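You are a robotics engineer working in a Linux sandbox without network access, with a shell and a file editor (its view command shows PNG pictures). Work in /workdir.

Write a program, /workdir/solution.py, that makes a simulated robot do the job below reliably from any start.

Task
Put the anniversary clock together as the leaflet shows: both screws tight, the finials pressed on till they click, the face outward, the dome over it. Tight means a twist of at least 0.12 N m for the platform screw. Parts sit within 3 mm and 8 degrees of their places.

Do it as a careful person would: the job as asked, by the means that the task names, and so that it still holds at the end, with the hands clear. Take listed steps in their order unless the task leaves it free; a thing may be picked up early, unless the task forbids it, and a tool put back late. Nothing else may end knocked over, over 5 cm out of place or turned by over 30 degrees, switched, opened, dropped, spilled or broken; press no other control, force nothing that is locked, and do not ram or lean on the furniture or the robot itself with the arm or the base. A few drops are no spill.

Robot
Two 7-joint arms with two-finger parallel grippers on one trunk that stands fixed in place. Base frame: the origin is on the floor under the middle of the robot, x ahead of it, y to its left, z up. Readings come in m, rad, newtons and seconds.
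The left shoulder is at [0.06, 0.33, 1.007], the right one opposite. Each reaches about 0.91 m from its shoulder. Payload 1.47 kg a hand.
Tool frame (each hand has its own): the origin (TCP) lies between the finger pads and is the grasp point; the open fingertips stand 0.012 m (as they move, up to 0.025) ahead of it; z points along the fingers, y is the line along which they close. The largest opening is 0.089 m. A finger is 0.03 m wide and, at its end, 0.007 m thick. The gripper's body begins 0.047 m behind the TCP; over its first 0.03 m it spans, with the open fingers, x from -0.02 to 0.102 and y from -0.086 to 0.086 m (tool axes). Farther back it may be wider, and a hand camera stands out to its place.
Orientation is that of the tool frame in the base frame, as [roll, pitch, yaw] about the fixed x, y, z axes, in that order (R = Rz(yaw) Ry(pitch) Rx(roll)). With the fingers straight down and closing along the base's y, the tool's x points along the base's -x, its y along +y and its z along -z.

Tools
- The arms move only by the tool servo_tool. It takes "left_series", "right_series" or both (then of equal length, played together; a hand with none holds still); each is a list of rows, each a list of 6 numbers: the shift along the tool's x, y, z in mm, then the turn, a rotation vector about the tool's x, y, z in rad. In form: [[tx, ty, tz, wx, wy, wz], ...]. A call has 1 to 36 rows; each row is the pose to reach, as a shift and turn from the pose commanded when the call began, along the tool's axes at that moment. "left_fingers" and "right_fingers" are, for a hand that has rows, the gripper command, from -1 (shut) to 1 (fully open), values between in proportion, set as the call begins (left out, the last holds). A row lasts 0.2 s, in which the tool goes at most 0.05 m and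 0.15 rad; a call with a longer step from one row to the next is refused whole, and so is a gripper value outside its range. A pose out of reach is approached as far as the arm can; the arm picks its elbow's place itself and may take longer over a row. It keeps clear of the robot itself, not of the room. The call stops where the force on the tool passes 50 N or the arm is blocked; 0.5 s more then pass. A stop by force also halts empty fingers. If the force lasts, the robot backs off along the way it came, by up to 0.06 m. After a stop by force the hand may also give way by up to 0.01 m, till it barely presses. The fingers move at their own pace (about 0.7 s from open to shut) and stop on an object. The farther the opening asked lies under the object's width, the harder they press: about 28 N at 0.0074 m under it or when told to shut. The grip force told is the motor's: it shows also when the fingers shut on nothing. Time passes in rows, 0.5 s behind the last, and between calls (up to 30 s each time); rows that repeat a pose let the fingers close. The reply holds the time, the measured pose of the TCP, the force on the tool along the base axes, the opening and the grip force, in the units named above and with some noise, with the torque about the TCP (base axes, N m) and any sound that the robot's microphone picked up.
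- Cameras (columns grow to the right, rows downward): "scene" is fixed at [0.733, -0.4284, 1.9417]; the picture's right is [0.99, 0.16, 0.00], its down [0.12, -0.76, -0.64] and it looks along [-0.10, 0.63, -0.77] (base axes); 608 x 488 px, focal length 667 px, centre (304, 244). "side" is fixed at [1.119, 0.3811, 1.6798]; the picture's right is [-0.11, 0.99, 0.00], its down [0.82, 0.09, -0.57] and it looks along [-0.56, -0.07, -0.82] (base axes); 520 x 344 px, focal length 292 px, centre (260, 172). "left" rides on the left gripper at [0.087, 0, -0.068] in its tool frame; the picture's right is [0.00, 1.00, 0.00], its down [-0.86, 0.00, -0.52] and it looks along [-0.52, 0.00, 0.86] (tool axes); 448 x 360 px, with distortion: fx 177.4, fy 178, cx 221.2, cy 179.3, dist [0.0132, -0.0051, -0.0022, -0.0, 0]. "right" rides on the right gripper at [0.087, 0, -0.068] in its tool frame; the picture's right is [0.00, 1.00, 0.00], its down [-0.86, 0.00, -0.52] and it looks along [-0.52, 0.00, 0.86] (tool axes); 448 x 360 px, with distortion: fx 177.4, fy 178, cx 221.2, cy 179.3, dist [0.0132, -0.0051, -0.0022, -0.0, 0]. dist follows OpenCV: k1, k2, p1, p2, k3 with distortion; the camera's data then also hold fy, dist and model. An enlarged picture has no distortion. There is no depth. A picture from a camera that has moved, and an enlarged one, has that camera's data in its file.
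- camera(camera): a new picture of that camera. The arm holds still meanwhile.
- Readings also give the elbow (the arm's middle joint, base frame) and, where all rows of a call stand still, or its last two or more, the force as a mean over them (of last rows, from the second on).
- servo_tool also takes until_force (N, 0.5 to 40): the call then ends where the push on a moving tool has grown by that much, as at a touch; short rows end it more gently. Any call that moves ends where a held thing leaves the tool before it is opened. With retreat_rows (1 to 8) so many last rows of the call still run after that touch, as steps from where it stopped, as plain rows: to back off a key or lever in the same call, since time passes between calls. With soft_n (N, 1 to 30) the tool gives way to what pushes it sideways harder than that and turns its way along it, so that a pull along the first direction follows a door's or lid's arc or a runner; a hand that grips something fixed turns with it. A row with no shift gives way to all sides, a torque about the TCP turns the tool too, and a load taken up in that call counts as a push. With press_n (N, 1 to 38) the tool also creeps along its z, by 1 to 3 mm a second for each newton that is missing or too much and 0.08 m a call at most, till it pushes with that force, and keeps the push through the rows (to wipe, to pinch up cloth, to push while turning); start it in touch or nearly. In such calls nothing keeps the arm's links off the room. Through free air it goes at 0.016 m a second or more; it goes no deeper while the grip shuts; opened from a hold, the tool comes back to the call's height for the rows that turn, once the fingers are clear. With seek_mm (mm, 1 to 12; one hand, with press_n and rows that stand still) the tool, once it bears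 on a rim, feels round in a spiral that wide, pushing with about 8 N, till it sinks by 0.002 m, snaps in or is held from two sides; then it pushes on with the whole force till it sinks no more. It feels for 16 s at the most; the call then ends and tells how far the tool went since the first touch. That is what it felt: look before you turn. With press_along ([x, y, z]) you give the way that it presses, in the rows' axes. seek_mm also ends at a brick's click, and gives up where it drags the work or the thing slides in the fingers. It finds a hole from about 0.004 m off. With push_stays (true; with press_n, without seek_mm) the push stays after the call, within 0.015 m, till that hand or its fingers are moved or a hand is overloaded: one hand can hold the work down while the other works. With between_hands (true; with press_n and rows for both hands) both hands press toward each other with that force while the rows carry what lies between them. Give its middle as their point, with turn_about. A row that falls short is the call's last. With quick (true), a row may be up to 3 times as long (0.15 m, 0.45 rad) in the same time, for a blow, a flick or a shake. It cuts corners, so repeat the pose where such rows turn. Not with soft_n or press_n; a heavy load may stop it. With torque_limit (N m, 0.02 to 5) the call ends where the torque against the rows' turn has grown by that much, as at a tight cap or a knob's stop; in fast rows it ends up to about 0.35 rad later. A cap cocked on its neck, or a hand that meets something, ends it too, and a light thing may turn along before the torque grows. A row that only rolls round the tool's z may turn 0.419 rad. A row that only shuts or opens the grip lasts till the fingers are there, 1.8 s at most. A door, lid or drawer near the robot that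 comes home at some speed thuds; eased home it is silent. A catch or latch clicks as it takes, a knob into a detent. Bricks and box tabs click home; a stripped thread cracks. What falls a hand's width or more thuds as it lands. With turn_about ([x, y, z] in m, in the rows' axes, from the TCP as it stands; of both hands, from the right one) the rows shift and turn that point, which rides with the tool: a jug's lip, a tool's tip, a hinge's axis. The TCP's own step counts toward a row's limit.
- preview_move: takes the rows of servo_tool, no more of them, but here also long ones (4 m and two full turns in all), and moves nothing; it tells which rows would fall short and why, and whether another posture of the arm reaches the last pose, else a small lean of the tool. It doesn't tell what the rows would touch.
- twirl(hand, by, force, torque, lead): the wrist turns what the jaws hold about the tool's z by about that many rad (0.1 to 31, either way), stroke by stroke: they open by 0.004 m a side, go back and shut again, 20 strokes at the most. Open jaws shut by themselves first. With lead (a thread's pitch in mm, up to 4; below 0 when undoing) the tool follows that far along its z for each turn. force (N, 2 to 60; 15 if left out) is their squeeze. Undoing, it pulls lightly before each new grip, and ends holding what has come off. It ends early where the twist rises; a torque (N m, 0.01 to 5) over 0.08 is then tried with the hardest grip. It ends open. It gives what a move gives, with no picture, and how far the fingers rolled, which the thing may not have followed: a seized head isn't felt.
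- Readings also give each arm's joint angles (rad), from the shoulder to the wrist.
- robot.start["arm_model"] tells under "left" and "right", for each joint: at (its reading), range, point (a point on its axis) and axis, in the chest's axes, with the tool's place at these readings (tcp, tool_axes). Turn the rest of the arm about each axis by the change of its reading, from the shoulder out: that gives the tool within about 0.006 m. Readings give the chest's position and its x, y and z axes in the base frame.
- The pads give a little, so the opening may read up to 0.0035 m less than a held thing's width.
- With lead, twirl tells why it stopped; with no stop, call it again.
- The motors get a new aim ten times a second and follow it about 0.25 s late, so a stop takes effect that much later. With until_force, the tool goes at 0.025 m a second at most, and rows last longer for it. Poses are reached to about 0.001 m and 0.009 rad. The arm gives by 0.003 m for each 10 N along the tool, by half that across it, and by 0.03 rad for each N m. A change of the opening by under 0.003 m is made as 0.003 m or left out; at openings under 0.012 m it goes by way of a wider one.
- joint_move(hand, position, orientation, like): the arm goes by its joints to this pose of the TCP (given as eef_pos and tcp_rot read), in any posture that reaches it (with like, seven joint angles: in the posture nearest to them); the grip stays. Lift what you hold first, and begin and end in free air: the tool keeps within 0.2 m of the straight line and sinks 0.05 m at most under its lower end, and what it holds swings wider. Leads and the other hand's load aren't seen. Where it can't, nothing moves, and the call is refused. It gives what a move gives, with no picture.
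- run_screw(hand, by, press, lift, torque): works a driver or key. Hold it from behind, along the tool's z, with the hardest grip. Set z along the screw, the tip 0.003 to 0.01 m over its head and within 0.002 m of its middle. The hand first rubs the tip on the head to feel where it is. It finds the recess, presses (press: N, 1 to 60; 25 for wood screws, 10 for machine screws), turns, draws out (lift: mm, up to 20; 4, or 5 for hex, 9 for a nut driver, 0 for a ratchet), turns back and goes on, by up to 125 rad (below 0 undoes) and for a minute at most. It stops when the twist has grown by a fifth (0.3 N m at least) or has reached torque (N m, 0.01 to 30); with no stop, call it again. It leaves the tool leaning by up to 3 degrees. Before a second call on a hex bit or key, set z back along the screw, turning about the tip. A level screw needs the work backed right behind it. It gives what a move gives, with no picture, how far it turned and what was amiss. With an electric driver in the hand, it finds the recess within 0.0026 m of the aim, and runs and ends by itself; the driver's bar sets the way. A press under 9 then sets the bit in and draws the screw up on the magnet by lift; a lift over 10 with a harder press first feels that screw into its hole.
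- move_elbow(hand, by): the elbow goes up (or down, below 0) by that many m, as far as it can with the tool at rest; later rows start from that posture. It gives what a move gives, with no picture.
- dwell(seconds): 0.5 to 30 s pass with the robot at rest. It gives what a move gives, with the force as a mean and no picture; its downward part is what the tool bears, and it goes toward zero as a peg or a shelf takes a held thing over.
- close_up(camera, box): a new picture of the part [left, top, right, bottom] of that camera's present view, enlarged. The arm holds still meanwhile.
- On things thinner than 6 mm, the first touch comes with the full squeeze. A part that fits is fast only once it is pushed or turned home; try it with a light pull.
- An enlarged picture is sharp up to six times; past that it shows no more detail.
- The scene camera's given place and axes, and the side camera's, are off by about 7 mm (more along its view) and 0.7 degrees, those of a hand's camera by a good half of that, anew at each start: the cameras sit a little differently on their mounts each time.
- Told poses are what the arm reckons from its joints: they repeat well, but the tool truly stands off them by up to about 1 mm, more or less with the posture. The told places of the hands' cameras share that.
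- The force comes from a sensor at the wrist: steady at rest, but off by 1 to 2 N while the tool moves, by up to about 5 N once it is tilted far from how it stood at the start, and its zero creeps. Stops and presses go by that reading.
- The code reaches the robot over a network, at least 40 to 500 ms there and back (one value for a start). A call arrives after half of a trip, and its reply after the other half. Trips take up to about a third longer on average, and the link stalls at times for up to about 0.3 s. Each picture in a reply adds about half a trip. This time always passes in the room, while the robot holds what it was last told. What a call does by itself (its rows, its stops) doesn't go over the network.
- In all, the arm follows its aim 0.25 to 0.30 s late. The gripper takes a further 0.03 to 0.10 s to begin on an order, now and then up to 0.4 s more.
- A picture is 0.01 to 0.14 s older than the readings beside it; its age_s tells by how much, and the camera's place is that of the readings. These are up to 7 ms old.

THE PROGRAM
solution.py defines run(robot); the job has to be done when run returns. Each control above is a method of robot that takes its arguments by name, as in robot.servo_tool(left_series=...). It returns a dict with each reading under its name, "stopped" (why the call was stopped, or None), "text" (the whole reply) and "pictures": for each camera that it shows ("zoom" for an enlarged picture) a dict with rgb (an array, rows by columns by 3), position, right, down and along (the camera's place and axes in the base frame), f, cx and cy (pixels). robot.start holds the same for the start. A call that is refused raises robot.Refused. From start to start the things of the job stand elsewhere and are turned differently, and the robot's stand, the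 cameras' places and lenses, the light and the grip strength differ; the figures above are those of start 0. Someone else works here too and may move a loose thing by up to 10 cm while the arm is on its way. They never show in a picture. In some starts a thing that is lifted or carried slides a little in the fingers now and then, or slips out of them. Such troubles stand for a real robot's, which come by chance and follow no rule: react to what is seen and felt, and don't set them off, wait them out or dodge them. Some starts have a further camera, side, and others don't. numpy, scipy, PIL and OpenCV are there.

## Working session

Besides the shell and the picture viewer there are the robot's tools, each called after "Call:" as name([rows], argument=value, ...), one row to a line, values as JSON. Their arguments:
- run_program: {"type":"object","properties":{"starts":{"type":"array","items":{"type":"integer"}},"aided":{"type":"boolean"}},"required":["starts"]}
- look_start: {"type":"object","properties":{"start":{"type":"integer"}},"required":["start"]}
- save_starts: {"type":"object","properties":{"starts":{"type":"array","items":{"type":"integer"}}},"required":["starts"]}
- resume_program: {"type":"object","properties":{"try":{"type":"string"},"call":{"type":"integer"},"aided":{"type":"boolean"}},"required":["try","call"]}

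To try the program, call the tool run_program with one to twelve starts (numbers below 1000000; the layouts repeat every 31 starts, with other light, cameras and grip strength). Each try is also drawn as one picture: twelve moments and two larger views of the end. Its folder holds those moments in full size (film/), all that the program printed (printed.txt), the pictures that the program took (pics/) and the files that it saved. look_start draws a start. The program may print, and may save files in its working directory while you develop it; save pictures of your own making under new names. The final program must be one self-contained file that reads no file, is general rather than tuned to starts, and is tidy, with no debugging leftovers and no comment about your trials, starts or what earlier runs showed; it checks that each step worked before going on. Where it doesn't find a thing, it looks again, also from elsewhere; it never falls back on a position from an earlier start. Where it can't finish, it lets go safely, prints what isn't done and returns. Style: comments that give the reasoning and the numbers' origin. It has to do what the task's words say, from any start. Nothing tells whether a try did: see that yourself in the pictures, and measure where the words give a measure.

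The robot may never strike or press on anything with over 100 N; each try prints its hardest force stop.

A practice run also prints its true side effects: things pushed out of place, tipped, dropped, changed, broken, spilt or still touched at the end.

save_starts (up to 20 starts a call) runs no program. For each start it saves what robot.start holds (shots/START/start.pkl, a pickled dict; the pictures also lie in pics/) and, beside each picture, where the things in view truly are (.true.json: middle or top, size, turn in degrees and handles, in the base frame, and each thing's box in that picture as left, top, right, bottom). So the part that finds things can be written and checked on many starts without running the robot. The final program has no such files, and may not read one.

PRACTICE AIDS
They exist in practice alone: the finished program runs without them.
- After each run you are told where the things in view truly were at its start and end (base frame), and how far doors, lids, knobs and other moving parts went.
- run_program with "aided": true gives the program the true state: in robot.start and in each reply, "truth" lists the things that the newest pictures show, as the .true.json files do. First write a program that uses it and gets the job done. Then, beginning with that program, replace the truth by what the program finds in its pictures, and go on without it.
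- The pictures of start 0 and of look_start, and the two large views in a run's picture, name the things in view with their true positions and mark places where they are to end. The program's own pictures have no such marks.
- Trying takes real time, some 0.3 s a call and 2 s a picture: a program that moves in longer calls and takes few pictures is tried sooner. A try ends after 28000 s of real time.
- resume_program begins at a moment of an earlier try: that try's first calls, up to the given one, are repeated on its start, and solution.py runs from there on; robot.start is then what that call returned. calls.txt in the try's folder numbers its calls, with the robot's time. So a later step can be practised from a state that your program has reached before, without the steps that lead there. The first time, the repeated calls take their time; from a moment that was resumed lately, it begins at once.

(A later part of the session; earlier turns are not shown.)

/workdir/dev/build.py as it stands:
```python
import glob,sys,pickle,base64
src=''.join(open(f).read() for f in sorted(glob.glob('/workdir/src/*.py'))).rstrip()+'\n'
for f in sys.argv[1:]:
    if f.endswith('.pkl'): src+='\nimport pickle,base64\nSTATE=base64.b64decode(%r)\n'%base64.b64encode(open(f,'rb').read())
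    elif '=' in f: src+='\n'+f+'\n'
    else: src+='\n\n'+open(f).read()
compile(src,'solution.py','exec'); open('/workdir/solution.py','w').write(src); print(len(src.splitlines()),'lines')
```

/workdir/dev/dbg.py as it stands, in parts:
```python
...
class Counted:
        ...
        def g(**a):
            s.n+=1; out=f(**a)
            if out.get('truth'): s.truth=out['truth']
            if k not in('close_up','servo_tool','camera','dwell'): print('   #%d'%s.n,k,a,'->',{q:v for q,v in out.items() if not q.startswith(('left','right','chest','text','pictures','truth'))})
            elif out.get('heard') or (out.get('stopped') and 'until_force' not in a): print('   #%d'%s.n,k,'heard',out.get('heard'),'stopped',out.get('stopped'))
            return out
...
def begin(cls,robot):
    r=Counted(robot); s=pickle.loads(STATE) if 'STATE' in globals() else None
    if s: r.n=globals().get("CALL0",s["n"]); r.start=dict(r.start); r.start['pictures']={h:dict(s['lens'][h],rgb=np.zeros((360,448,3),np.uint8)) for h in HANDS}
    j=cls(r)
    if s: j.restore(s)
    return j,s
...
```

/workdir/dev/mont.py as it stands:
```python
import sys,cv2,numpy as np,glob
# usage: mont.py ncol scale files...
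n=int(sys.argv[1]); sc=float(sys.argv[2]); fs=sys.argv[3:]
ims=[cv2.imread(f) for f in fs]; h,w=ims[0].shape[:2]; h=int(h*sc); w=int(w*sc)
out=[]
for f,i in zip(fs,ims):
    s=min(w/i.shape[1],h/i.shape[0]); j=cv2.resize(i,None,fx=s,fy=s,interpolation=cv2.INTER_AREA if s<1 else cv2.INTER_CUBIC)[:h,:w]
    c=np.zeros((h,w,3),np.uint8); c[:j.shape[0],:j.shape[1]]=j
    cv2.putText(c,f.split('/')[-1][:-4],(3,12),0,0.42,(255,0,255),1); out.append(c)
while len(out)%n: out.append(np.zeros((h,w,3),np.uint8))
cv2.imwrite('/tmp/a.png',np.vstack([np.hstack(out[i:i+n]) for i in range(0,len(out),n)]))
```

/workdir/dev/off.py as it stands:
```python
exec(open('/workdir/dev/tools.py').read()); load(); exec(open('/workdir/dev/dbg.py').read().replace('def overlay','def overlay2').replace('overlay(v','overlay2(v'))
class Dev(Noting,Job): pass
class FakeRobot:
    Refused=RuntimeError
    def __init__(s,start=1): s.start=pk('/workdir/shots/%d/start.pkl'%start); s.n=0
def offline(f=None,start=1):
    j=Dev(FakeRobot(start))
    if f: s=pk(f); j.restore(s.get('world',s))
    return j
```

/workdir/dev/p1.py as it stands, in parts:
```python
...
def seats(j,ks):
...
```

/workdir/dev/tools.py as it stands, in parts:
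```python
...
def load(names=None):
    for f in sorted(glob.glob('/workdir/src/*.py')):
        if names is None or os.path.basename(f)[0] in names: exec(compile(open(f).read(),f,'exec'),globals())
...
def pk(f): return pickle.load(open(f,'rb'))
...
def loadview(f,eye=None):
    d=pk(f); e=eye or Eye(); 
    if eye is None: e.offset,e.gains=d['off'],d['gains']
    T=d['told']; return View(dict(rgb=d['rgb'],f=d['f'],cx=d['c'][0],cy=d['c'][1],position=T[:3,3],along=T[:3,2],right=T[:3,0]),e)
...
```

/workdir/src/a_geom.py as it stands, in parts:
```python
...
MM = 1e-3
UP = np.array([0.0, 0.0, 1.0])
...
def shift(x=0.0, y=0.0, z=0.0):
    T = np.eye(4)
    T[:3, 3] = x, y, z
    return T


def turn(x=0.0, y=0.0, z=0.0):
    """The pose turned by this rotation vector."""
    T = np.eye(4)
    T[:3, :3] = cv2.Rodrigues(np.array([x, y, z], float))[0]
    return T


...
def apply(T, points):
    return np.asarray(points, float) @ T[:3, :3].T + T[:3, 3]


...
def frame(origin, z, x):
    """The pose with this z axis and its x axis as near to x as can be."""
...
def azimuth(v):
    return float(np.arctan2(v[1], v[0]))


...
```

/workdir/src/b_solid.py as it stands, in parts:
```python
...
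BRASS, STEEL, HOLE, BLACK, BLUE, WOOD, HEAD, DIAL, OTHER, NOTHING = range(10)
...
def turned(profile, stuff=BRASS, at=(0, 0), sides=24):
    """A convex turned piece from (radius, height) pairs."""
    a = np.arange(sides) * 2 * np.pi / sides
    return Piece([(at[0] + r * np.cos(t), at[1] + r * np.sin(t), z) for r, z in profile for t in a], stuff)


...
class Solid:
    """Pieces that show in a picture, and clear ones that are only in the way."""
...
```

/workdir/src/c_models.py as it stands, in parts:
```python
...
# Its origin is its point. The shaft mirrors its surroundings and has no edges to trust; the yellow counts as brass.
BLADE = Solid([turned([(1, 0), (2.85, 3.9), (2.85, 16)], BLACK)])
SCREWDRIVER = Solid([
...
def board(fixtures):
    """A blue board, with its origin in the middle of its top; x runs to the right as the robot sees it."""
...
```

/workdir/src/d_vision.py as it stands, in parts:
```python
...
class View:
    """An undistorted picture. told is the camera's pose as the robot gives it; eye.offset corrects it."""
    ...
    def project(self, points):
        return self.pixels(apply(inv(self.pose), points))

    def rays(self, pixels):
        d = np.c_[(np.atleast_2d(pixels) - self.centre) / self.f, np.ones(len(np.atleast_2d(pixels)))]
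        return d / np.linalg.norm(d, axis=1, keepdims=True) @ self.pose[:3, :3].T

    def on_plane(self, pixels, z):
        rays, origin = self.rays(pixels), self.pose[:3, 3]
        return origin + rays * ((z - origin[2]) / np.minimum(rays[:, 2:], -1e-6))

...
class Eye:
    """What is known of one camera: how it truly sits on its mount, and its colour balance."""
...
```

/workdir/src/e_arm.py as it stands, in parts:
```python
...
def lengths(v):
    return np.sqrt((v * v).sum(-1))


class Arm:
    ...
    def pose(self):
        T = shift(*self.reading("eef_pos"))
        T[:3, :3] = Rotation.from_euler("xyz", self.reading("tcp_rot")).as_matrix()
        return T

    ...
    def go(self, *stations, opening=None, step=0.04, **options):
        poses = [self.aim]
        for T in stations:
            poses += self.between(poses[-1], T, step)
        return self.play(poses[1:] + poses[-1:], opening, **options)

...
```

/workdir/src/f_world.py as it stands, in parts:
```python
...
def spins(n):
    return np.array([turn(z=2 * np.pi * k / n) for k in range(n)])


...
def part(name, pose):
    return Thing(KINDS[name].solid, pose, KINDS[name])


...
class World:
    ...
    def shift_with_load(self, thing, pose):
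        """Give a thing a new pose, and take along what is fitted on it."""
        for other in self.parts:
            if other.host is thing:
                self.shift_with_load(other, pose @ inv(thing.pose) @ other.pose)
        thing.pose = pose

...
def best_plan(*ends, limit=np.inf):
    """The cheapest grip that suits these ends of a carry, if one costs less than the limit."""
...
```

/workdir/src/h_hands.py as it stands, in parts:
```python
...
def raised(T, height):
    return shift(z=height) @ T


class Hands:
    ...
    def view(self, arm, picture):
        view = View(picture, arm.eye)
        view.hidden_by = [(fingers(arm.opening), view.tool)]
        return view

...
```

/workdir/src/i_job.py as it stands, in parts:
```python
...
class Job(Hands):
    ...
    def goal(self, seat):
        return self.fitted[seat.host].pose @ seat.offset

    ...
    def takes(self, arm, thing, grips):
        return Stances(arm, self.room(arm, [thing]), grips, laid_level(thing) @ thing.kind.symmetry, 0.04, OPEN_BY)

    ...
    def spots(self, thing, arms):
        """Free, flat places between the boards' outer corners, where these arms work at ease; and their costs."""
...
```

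View /tmp/a.png

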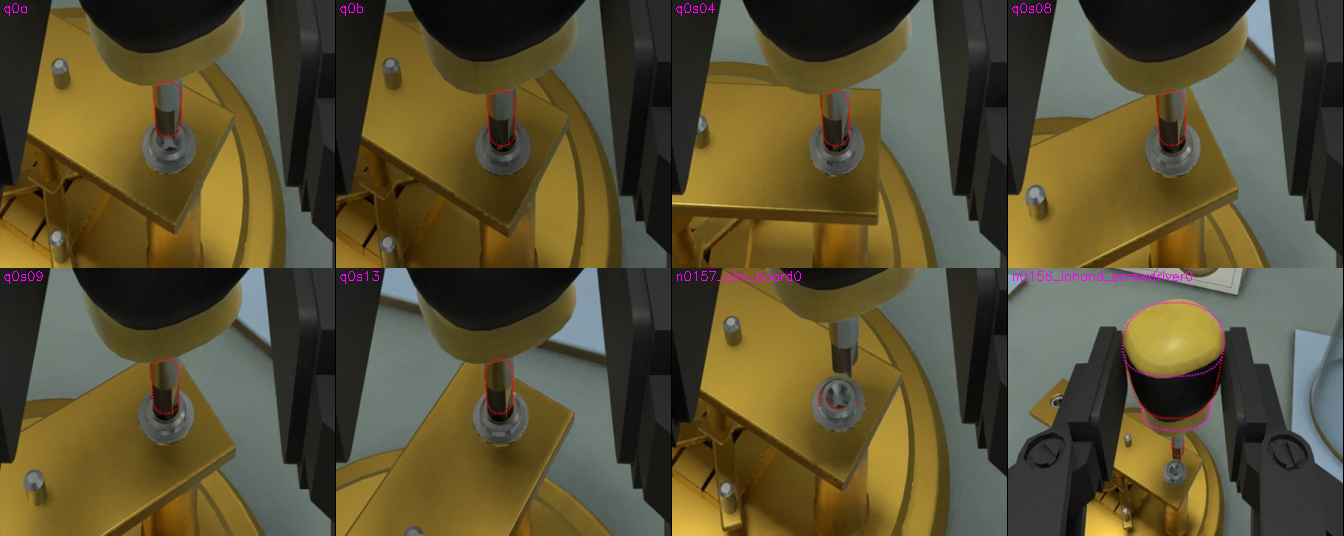

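```bash
cd /workdir
python - <<'EOF'
s=open('src/c_models.py').read()
s=s.replace("BLADE = Solid([turned([(1, 0), (2.85, 3.9), (2.85, 16)], BLACK)])","BLADE = Solid([turned([(0.1, 0), (2.4, 3.9), (2.85, 7), (2.85, 16)], BLACK)])")
open('src/c_models.py','w').write(s)
EOF
cat > dev/e1.py <<'EOF'
def run(robot):
    j,s=begin(Dev,robot); arm=j.arms[1]
    arm.go(raised(arm.pose,.05),opening=.089)
    scr=[p for p in j.world.parts if p.kind.name=='screw'][0]; seat=j.seats[8]
    j.world.shift_with_load(j.fitted['base'],shift(-.001,-.0015)@j.fitted['base'].pose)
    scr.pose=j.goal(seat); scr.host=j.fitted['base']; seat.thing=scr
    d=part('screwdriver',frame([.589,-.2074,.7552],[0,1,.12],UP)); j.world.parts.append(d)
    seats(j,[10,11,12,13,14])
EOF
python dev/build.py dev/dbg.py dev/p1.py dev/e1.py runs/022_start1/s0078_seat8.pkl KEEP=1 CALL0=113
```

```text
1657 lines
```

Call:
resume_program(try="runs/025_start1", call=113, aided=true)

```text
start 1: the program crashed; ended at 426 s after 19 calls; force stops 0; side effects: none; picture: runs/034_start1/film.png
truly, at the start (base frame, m): clock base middle [0.605, 0.03, 0.788], turned 75.0 degrees; pendulum middle [0.699, 0.225, 0.771], turned -103.0 degrees; pendulum weight middle [0.554, 0.402, 0.756], turned 38.0 degrees; pendulum weight middle [0.556, 0.458, 0.756], turned -72.0 degrees; pendulum weight middle [0.644, 0.371, 0.756], turned -66.0 degrees; pendulum weight middle [0.685, 0.451, 0.756], turned -96.0 degrees; pillar middle [0.66, 0.48, 0.781], turned -90.0 degrees; pillar middle [0.66, 0.42, 0.781], turned -90.0 degrees; platform middle [0.751, 0.485, 0.762], turned -68.0 degrees; clock movement middle [0.659, -0.34, 0.769], turned 31.0 degrees; clock face middle [0.765, 0.315, 0.776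], turned -90.0 degrees; clear dome middle [0.721, -0.163, 0.845], turned -113.0 degrees; platform screw middle [0.58, -0.229, 0.752], turned 109.0 degrees; platform screw middle [0.539, -0.291, 0.744], turned 162.0 degrees; finial middle [0.8, -0.317, 0.754], turned -61.0 degrees; finial middle [0.868, -0.168, 0.746], turned 114.0 degrees
truly, at the end (base frame, m): clock base middle [0.604, 0.028, 0.788], turned 76.0 degrees; pendulum middle [0.603, 0.028, 0.797], turned -104.0 degrees; pendulum weight middle [0.554, 0.402, 0.756], turned 38.0 degrees; pendulum weight middle [0.556, 0.458, 0.756], turned -72.0 degrees; pillar middle [0.614, 0.069, 0.798], turned -119.0 degrees; pillar middle [0.593, -0.013, 0.798], turned -117.0 degrees; platform middle [0.604, 0.029, 0.837], turned -104.0 degrees; clock movement middle [0.608, 0.028, 0.857], turned 76.0 degrees; clock face middle [0.765, 0.315, 0.776], turned -90.0 degrees; clear dome middle [0.721, -0.163, 0.845], turned -113.0 degrees; platform screw middle [0.539, -0.291, 0.744], turned 162.0 degrees; finial middle [0.8, -0.317, 0.754], turned -149.0 degrees; finial middle [0.868, -0.168, 0.746], turned 114.0 degrees; stubby screwdriver middle [0.59, -0.16, 0.764], turned -90.0 degrees; clock board middle [0.68, -0.22, 0.75], turned -90.0 degrees; clock leaflet middle [0.961, 0.19, 0.873], turned -93.0 degrees
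#114 t=394 plan movement right 0.0588 right 0.1035 False [   0.      0.     40.96 3141.59   -0.     -0.  ]
#118 t=403 examine movement [ 658.8 -340.   770.1] tilt 0.3 0.8519
#118 t=403 plan movement right 0.0588 right 0.1101 False [   0.      0.     40.96 3141.59   -0.     -0.  ]
#120 t=406 last look movement [ 658.7 -339.9  770.2] tilt 0.6 0.816 0.7361
#123 t=412 grip movement 0.022 0.022 [ 0.25  0.55  0.54 -3.47 -3.64  2.57]
#126 t=418 in hand movement [605.9  27.  876.7] tilt 0.3 0.7405 [-0.2  -0.01  0.7   5.18  5.62  0.57]
#127 t=418 base base [603.6  28.3 788.1] tilt 0.0 0.805 [-0.08  0.09  0.21  0.02  0.1   7.49]
#128 t=418 host platform [603.9  28.6 837.8] tilt 0.1 0.5 [-0.32  0.16 -0.1  -0.05 -0.91  1.24]
#129 t=420 line up [-0.33  0.1  -0.22]
#130 t=423 lowered True [ 0.12 -0.58  0.38] [-0.5 -0.6  0.2]
#132 t=426 plan finial left 0.1844 None inf False None
TROUBLE no hand can take the finial as it lies
Traceback (most recent call last):
  File "solution.py", line 1650, in run
    seats(j,[10,11,12,13,14])
    ~~~~~^^^^^^^^^^^^^^^^^^^^
  File "solution.py", line 1633, in seats
    try: j.bring(th,seat)
         ~~~~~~~^^^^^^^^^
  File "solution.py", line 1354, in bring
    arm = self.plan(self.arms, thing, seat).arm
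          ~~~~~~~~~^^^^^^^^^^^^^^^^^^^^^^^^
  File "solution.py", line 1349, in plan
    raise Trouble(f"no hand can take the {seat.kind.name} as it lies")
<run_path>.Trouble: no hand can take the finial as it lies
```

```bash
cd /workdir; ls runs/034_start1/s0*; cat > /tmp/t.py <<'EOF'
exec(open('/workdir/dev/off.py').read())
j=offline('/workdir/runs/034_start1/s0132_seat11.pkl')
for f in [p for p in j.world.parts if p.kind.name=='finial']:
    print(f.pose.round(3))
    for a in j.arms:
        t=j.takes(a,f,f.kind.grips); print(a.name,np.isfinite(t.bound).sum(),len(t.bound),t.bound.min(),best_plan(t).cost)
        print(j.spots(f,{a,j.arms[0]}))
import json
for s in range(20):
    t=json.load(open('shots/%d/pics/000_scene.true.json'%s)); t=t['things'] if isinstance(t,dict) else t
    if s==1: print(t[-1])
EOF
python /tmp/t.py; ls shots/1/pics
```

```text
runs/034_start1/s0114_seat10.pkl
runs/034_start1/s0132_seat11.pkl
[[ 0.   -0.88  0.48  0.79]
 [ 0.   -0.48 -0.88 -0.3 ]
 [ 1.    0.    0.    0.75]
 [ 0.    0.    0.    1.  ]]
left 0 130 inf inf
(array([[0.69, 0.18, 0.74],
       [0.65, 0.19, 0.74],
       [0.61, 0.2 , 0.74],
       [0.57, 0.2 , 0.74],
       [0.68, 0.22, 0.74],
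       [0.59, 0.17, 0.74]]), array([0.25, 0.26, 0.27, 0.28, 0.44, 0.47]))
right 24 130 0.6864702440641965 inf
(array([[ 0.57,  0.16,  0.74],
       [ 0.57,  0.2 ,  0.74],
       [ 0.57,  0.12,  0.74],
       [ 0.6 ,  0.18,  0.74],
       [ 0.65, -0.05,  0.74],
       [ 0.6 ,  0.14,  0.74]]), array([1.14, 1.26, 1.4 , 1.47, 1.58, 1.65]))
[[ 0.    0.91 -0.41  0.87]
 [ 0.    0.41  0.91 -0.18]
 [ 1.    0.    0.    0.75]
 [ 0.    0.    0.    1.  ]]
left 0 130 inf inf
(array([[0.69, 0.18, 0.74],
       [0.65, 0.19, 0.74],
       [0.61, 0.2 , 0.74],
       [0.57, 0.2 , 0.74],
       [0.68, 0.22, 0.74],
       [0.59, 0.17, 0.74]]), array([0.19, 0.21, 0.22, 0.24, 0.39, 0.43]))
right 0 130 inf inf
(array([[ 0.57,  0.16,  0.74],
       [ 0.57,  0.2 ,  0.74],
       [ 0.57,  0.12,  0.74],
       [ 0.6 ,  0.18,  0.74],
       [ 0.65, -0.05,  0.74],
       [ 0.6 ,  0.14,  0.74]]), array([1.1 , 1.22, 1.36, 1.42, 1.55, 1.61]))
{'name': 'finial', 'centre': [0.868, -0.168, 0.746], 'size': [0.012, 0.012, 0.031], 'yaw': 114.0, 'tilt': 90, 'foot_top_z': [0.74, 0.752], 'box': [459, 328, 474, 343]}
000_left.json
000_left.png
000_left.true.json
000_right.json
000_right.png
000_right.true.json
000_scene.json
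000_scene.png
000_scene.true.json
000_side.json
000_side.png
000_side.true.json
```

```bash
cd /workdir
cat >> dev/tools.py <<'EOF'
import json
def truth(s):
    out=[]
    for f in sorted(glob.glob('/workdir/shots/%d/pics/*.true.json'%s)):
        t=json.load(open(f)); t=t['things'] if isinstance(t,dict) else t
        out+=[x for x in t if not any(x['name']==y['name'] and x['centre']==y['centre'] for y in out)]
    return out
EOF
cat > /tmp/t.py <<'EOF'
exec(open('/workdir/dev/off.py').read())
for s in range(20):
    t=truth(s); g=lambda n:[(x['centre'][:2],x['yaw']) for x in t if n in x['name']]
    print(s,len(t),'L',g('pendulum board'),'R',g('clock board'),'leaf',[(x['centre'],x['size'],x['yaw']) for x in t if 'leaflet' in x['name']],'drv',g('driver'),'dome',g('dome'),pk('shots/%d/start.pkl'%s)['chest position'])
EOF
python /tmp/t.py; python dev/mont.py 4 0.62 shots/{2,3,4,5,6,7,9,10,11,13,14,18}/pics/000_scene.png
```

```text
0 16 L [([0.286, 0.674], -42.0)] R [] leaf [] drv [] dome [([0.877, 0.322], 105.0)] [0.0, 0.0001, 1.0069]
1 16 L [] R [] leaf [] drv [] dome [([0.721, -0.163], -113.0)] [-0.0002, -0.0, 1.0071]
2 16 L [] R [] leaf [] drv [] dome [([0.786, -0.238], -4.0)] [-0.0001, 0.0001, 1.007]
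3 16 L [] R [] leaf [] drv [] dome [([0.766, -0.178], 151.0)] [0.0001, 0.0001, 1.0068]
4 16 L [] R [] leaf [] drv [([0.555, -0.055], -89.0)] dome [([0.77, -0.112], -82.0)] [0.0, -0.0, 1.0069]
5 16 L [] R [] leaf [] drv [] dome [([0.725, -0.185], -90.0)] [-0.0001, 0.0, 1.007]
6 16 L [] R [] leaf [] drv [([0.59, -0.16], -90.0)] dome [([0.725, -0.185], -90.0)] [-0.0, 0.0001, 1.0071]
7 16 L [] R [] leaf [] drv [] dome [([0.849, -0.274], -4.0)] [0.0001, -0.0001, 1.007]
8 16 L [] R [] leaf [] drv [] dome [([0.725, -0.185], -90.0)] [0.0002, 0.0, 1.0068]
9 16 L [] R [] leaf [] drv [] dome [([0.754, -0.167], -176.0)] [0.0001, 0.0002, 1.0071]
10 16 L [] R [] leaf [] drv [] dome [([0.722, -0.182], -91.0)] [0.0001, -0.0002, 1.0071]
11 16 L [] R [] leaf [] drv [([0.593, -0.147], -85.0)] dome [([0.73, -0.159], -85.0)] [0.0001, -0.0001, 1.007]
12 16 L [] R [] leaf [] drv [] dome [([0.772, -0.165], -166.0)] [-0.0001, 0.0001, 1.0069]
13 16 L [([0.276, 0.676], -45.0)] R [] leaf [] drv [([0.601, 0.233], -45.0)] dome [([0.748, 0.345], -18.0)] [-0.0001, -0.0002, 1.0071]
14 16 L [] R [] leaf [] drv [([0.59, -0.16], -90.0)] dome [([0.686, -0.177], -89.0)] [0.0001, 0.0001, 1.007]
15 16 L [] R [] leaf [] drv [([0.621, -0.139], -92.0)] dome [([0.881, -0.329], 12.0)] [-0.0001, 0.0003, 1.007]
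16 16 L [] R [] leaf [] drv [([0.59, -0.16], -90.0)] dome [([0.725, -0.185], -90.0)] [0.0001, -0.0001, 1.0072]
17 16 L [] R [] leaf [] drv [] dome [([0.749, -0.155], -125.0)] [-0.0001, -0.0001, 1.007]
18 16 L [([0.225, 0.715], -43.0)] R [] leaf [] drv [] dome [([0.792, 0.387], -132.0)] [-0.0001, 0.0001, 1.0071]
19 16 L [] R [] leaf [] drv [] dome [([0.725, -0.185], -90.0)] [-0.0, 0.0002, 1.0071]
```

View /tmp/a.png

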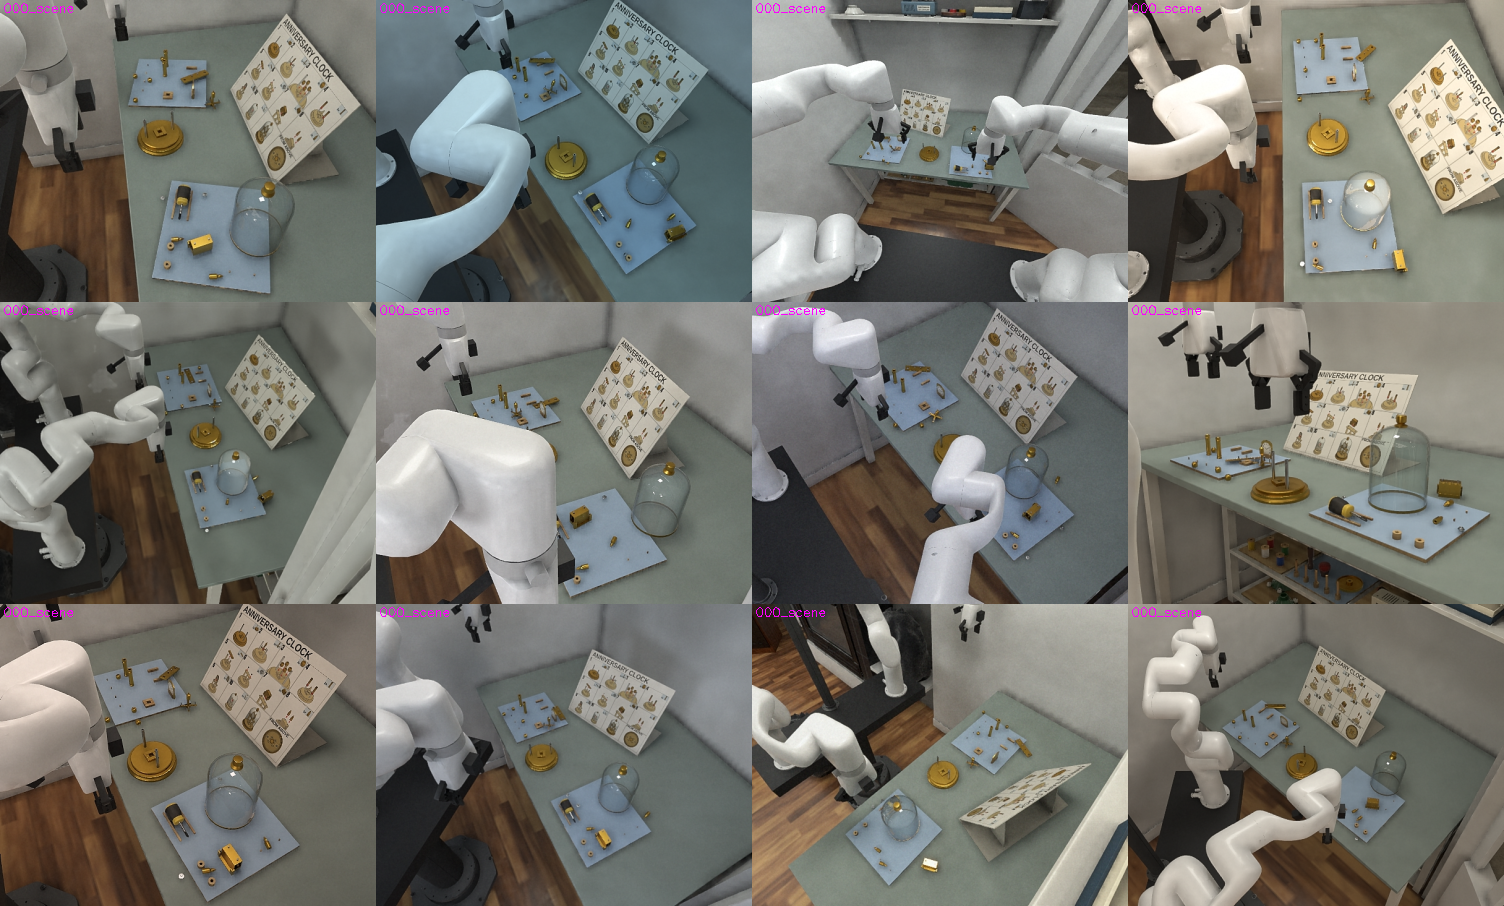

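```bash
cd /workdir; cat > src/g_find.py <<'EOF'
# ---------------------------------------------------------------- finding things on the table

class Chart:
    """A level square as a picture: its columns run along the base's x, its rows along y."""

    def __init__(self, centre, half, step):
        self.step, self.z, self.n = step, centre[2], 2 * int(half / step) + 1
        self.corner = np.array(centre[:2]) - step * (self.n // 2)

    def place(self, pixels):
        pixels = np.asarray(pixels, float)
        return np.concatenate([self.corner + self.step * pixels, np.full((*pixels.shape[:-1], 1), self.z)], -1)

    @functools.cached_property
    def places(self):
        return self.place(np.stack(np.meshgrid(np.arange(self.n), np.arange(self.n)), -1))

    def lay(self, view, image):
        """An image of that view, as if all that it shows were painted on the square; zero where it shows nothing."""
        return cv2.remap(image, view.project(self.places).astype(np.float32), None, cv2.INTER_LINEAR)

    def cast(self, view, points):
        """Where points come to lie in such an image."""
        eye = view.pose[:3, 3]
        on_square = eye + (points - eye) * ((self.z - eye[2]) / np.minimum(points[:, 2:] - eye[2], -0.02))
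        return (on_square[:, :2] - self.corner) / self.step


def paint(image, pixels, value):
    ring = cv2.convexHull((np.clip(pixels, -3e4, 3e4) * 16).astype(np.int32))
    cv2.fillConvexPoly(image, ring, value, cv2.LINE_8, 4)


def grown(mask, by):
    size = 2 * int(round(by)) + 1
    return cv2.dilate(mask.astype(np.uint8), cv2.getStructuringElement(cv2.MORPH_ELLIPSE, (size, size))) > 0


def blueness(view):
    """From 0 to 1. Blue exceeds red by 0.14 of their sum on the boards, and by 0.02 at most on table and walls."""
    r, _, b = cv2.split(view.smooth)
    ratio = (b - r) / (b + r + 16)
    return np.clip((ratio - np.percentile(ratio, 70) - 0.03) / 0.05, 0, 1)


def find_boards(views, height):
    """Poses of the left and the right board, to about 10 mm; None unless both show."""
    chart = Chart([0.5, 0, height], 1.0, 5 * MM)
    blue = np.max([chart.lay(view, blueness(view)) for view in views], axis=0)
    small = Chart([0, 0, 0], 0.23, chart.step)
    yaws, scores = np.radians(np.arange(0, 90, 2)), []
    for yaw in yaws:
        out = (np.abs(apply(turn(z=-yaw), small.places))[..., :2].max(-1) - 0.1325).astype(np.float32)
        inside, rim = out < 0, (out > 0) & (out < 0.03)
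        scores.append(cv2.filter2D(blue, -1, np.float32(inside / inside.sum() - rim / rim.sum())))
    score, found = np.max(scores, axis=0), []
    for _ in range(2):
        row, column = np.unravel_index(score.argmax(), score.shape)
        if score[row, column] < 0.35:
            return None
        found.append((chart.place([column, row]), yaws[np.array(scores)[:, row, column].argmax()], score[row, column]))
        score[lengths(chart.places - found[-1][0]) < 0.27] = 0
    left, right = sorted(found, key=lambda board: -azimuth(board[0]))
    return [max((shift(*place) @ turn(z=yaw) @ quarter for quarter in spins(4)), key=lambda T: T[:3, 0] @ (right[0] - left[0]))
            for place, yaw, _ in (left, right)], left[2], right[2]
EOF
cat > /tmp/t.py <<'EOF'
exec(open('/workdir/dev/off.py').read())
for s in range(20):
    st=pk('shots/%d/start.pkl'%s); t0=time.time()
    r=find_boards([View(st['pictures'][c],Eye()) for c in ('scene','side') if c in st['pictures']],.748)
    print(s,list(st['pictures']),r and [((T[:2,3]*1000).round(),np.degrees(azimuth(T[:3,0])).round()) for T in r[0]],r and np.round(r[1:],2),round(time.time()-t0,1))
EOF
python /tmp/t.py | sed 's/array//g; s/np.float64//g'; python dev/mont.py 2 1.5 runs/027_start1/leaf0.png runs/027_start1/leaf1.png 2>&1 | tail -1; ls runs/027_start1
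```

```text
0 ['scene', 'right', 'left', 'side'] [(([285., 670.]), (-42.0)), (([735., 245.]), (-50.0))] [0.71 0.75] 0.3
1 ['scene', 'right', 'left', 'side'] [(([690., 390.]), (-90.0)), (([ 685., -220.]), (-90.0))] [0.79 0.8 ] 0.3
2 ['scene', 'right', 'left', 'side'] [(([680., 385.]), (-104.0)), (([ 695., -220.]), (-108.0))] [0.74 0.74] 0.3
3 ['scene', 'right', 'left', 'side'] [(([680., 395.]), (-90.0)), (([ 680., -215.]), (-90.0))] [0.76 0.82] 0.3
4 ['scene', 'right', 'left', 'side'] [(([670., 475.]), (-90.0)), (([ 640., -105.]), (-90.0))] [0.65 0.71] 0.3
5 ['scene', 'right', 'left', 'side'] [(([680., 395.]), (-90.0)), (([ 685., -225.]), (-92.0))] [0.74 0.72] 0.3
6 ['scene', 'right', 'left', 'side'] [(([680., 390.]), (-90.0)), (([ 705., -200.]), (-90.0))] [0.59 0.76] 0.3
7 ['scene', 'right', 'left', 'side'] [(([685., 380.]), (-90.0)), (([ 675., -270.]), (-94.0))] [0.69 0.7 ] 0.3
8 ['scene', 'right', 'left', 'side'] [(([690., 395.]), (-90.0)), (([ 685., -220.]), (-90.0))] [0.64 0.77] 0.3
9 ['scene', 'right', 'left', 'side'] [(([685., 385.]), (-90.0)), (([ 685., -220.]), (-90.0))] [0.82 0.77] 0.3
10 ['scene', 'right', 'left', 'side'] [(([660., 430.]), (-132.0)), (([ 685., -215.]), (-88.0))] [0.59 0.6 ] 0.3
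11 ['scene', 'right', 'left', 'side'] [(([680., 380.]), (-90.0)), (([ 690., -200.]), (-84.0))] [0.82 0.81] 0.3
12 ['scene', 'right', 'left', 'side'] [(([675., 365.]), (-90.0)), (([ 675., -235.]), (-90.0))] [0.62 0.74] 0.3
13 ['scene', 'right', 'left', 'side'] [(([280., 685.]), (-48.0)), (([715., 260.]), (-44.0))] [0.65 0.75] 0.3
14 ['scene', 'right', 'left', 'side'] [(([690., 390.]), (-90.0)), (([ 680., -220.]), (-90.0))] [0.83 0.83] 0.3
15 ['scene', 'right', 'left', 'side'] [(([670., 385.]), (-90.0)), (([ 715., -205.]), (-92.0))] [0.74 0.79] 0.3
16 ['scene', 'right', 'left', 'side'] [(([680., 390.]), (-90.0)), (([ 680., -220.]), (-90.0))] [0.82 0.82] 0.3
17 ['scene', 'right', 'left', 'side'] [(([685., 390.]), (-84.0)), (([ 675., -225.]), (-90.0))] [0.68 0.77] 0.3
18 ['scene', 'right', 'left', 'side'] [(([240., 680.]), (-44.0)), (([685., 265.]), (-44.0))] [0.7  0.68] 0.3
19 ['scene', 'right', 'left', 'side'] [(([665., 400.]), (-90.0)), (([ 670., -220.]), (-90.0))] [0.66 0.77] 0.3
calls.txt
drv0.pkl
drv0.png
drv1.pkl
drv1.png
drv2.pkl
drv2.png
drv3.pkl
drv3.png
film
film.png
leaf0.pkl
leaf0.png
leaf1.pkl
leaf1.png
pics
printed.txt
scr0.pkl
scr0.png
scr1.pkl
scr1.png
solution.py
tip0.pkl
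tip0.png
tip1.pkl
tip1.png
tip2.pkl
tip2.png
tip3.pkl
tip3.png
```

```bash
cd /workdir; cat > /tmp/t.py <<'EOF'
exec(open('/workdir/dev/off.py').read())
for f in ('leaf0','leaf1'):
    d=pk('runs/027_start1/%s.pkl'%f); print(d.keys()); t=d.get('truth'); t=t['things'] if isinstance(t,dict) else t
    print([x for x in (t or []) if 'leaf' in x['name']])
for f in glob.glob('runs/0*/*.pkl'):
    try: d=pk(f); t=d.get('truth'); t=t['things'] if isinstance(t,dict) else t
    except Exception: continue
    l=[x for x in (t or []) if 'leaf' in x['name']]
    if l: print(f,l); break
EOF
python /tmp/t.py; cat dev/g10.py
```

```text
dict_keys(['rgb', 'f', 'c', 'told', 'off', 'gains'])
[]
dict_keys(['rgb', 'f', 'c', 'told', 'off', 'gains'])
[]
exec(open('/workdir/dev/g9.py').read().split("if __name__=='__main__':\n  P=dict(R0")[0])
def slab(): return [block(135,130,(-.1,0),BLUE),block(135,130,(-8,-.1),OTHER)]
def bl(p): return Solid(slab()+[turned([(1.8,0),(1.8,p['ph'])],BRASS,(-90+50*k,-90),8) for k in range(4)]+[block((u-p['rw'],u+p['rw']),(75-p['rl'],75+p['rl']),(0,p['rh'])) for u in(-75,-15)]
   +[block((85-p['s'],85+p['s']),p['s'],(0,p['sh'])),block((75-p['fl'],75+p['fl']),(85-p['fw'],85+p['fw']),(0,p['fh']))])
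def br(p): return Solid(slab()+[turned([(1.8,0),(1.8,p['ph'])],BRASS,(100,v),8) for v in(40,95)]+[turned([(p['hr'],0),(p['hr'],p['hh'])],BRASS,(u,-100)) for u in(60,105)]
   +[block((p['u0'],p['u1']),(v-2.5,v+2.5),(0,p['rh'])) for v in(-90+p['d'],-90-p['d'])])
PL=dict(ph=8,rw=4,rl=20,rh=10,s=16,sh=6,fl=18,fw=5,fh=8); PR=dict(ph=6,hr=8,hh=12,u0=-103,u1=-14,d=19,rh=8)
V=[mk(f) for n in('boardl','platform?','face?','pillar?','weight?','pendulum?') for f in glob.glob(R8+n+'.pkl')]
W=[mk(f) for n in('boardr','screw?','finial?','movement?') for f in glob.glob(R8+n+'.pkl')]
T=shift(.68,.39,.748)@turn(z=-np.pi/2); U=shift(.68,-.22,.748)@turn(z=-np.pi/2)
T,s=fit(bl(PL),T,V,FLAT); U,s=fit(br(PR),U,W,FLAT)
G=[['l',T,V,FLAT,()]]; joint({'l':bl},PL,G,eyes,list(PL),iters=8,reach0=16,fixed_eyes=True); T=G[0][1]
G=[['l',U,W,FLAT,()]]; joint({'l':br},PR,G,eyes,list(PR),iters=8,reach0=16,fixed_eyes=True); U=G[0][1]
print(to_row(T),to_row(U))
montage([overlay(v,[(bl(PL),T)]) for v in V[:7]]+[overlay(v,[(br(PR),U)]) for v in W[:9]],4)
```

View /tmp/a.png

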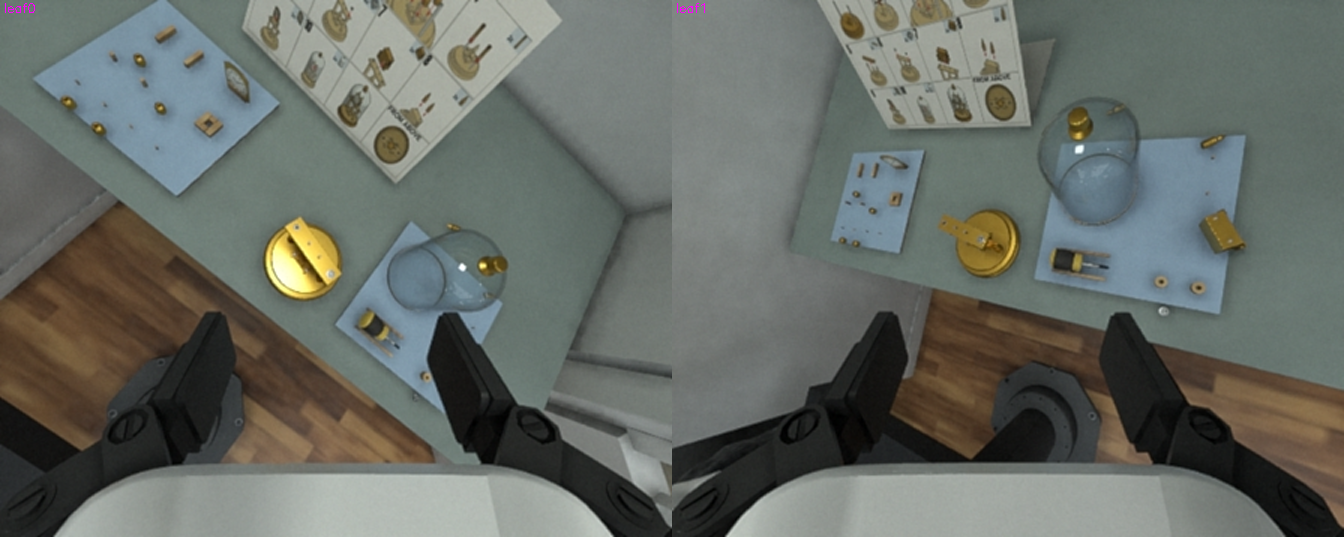

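```bash
cd /workdir; cat > /tmp/t.py <<'EOF'
exec(open('/workdir/dev/off.py').read())
a,b=[loadview('runs/027_start1/leaf%d.pkl'%k) for k in (0,1)]
P=lambda v,*uv:(v.on_plane(np.array(uv)/1.5,.74)*1000).round()
print(P(a,(242,32),(396,183),(625,215),(560,375),(100,185)));print(P(b,(216,128),(358,125),(118,252),(170,50),(384,40),(671,388)))
# top right corner: on the plane y = y of the lower right corner
o=a.pose[:3,3]; r=a.rays(np.array([[561,14]])/1.5)[0]
for y in (.0,.01,.02): print(o+r*(y-o[1])/r[1])
EOF
python /tmp/t.py; free -g | head -2
```

```text
[[ 876.  403.  740.]
 [ 859.  -15.  740.]
 [1281. -565.  740.]
 [ 779. -569.  740.]
 [ 490.  347.  740.]]
[[ 885.  413.  740.]
 [ 859.  -11.  740.]
 [ 493.  720.  740.]
 [1190.  740.  740.]
 [1045.  -29.  740.]
 [ 493. -480.  740.]]
[0.84 0.   1.07]
[0.74 0.01 1.11]
[0.65 0.02 1.15]
               total        used        free      shared  buff/cache   available
Mem:               3           0           3           0           0           3
```

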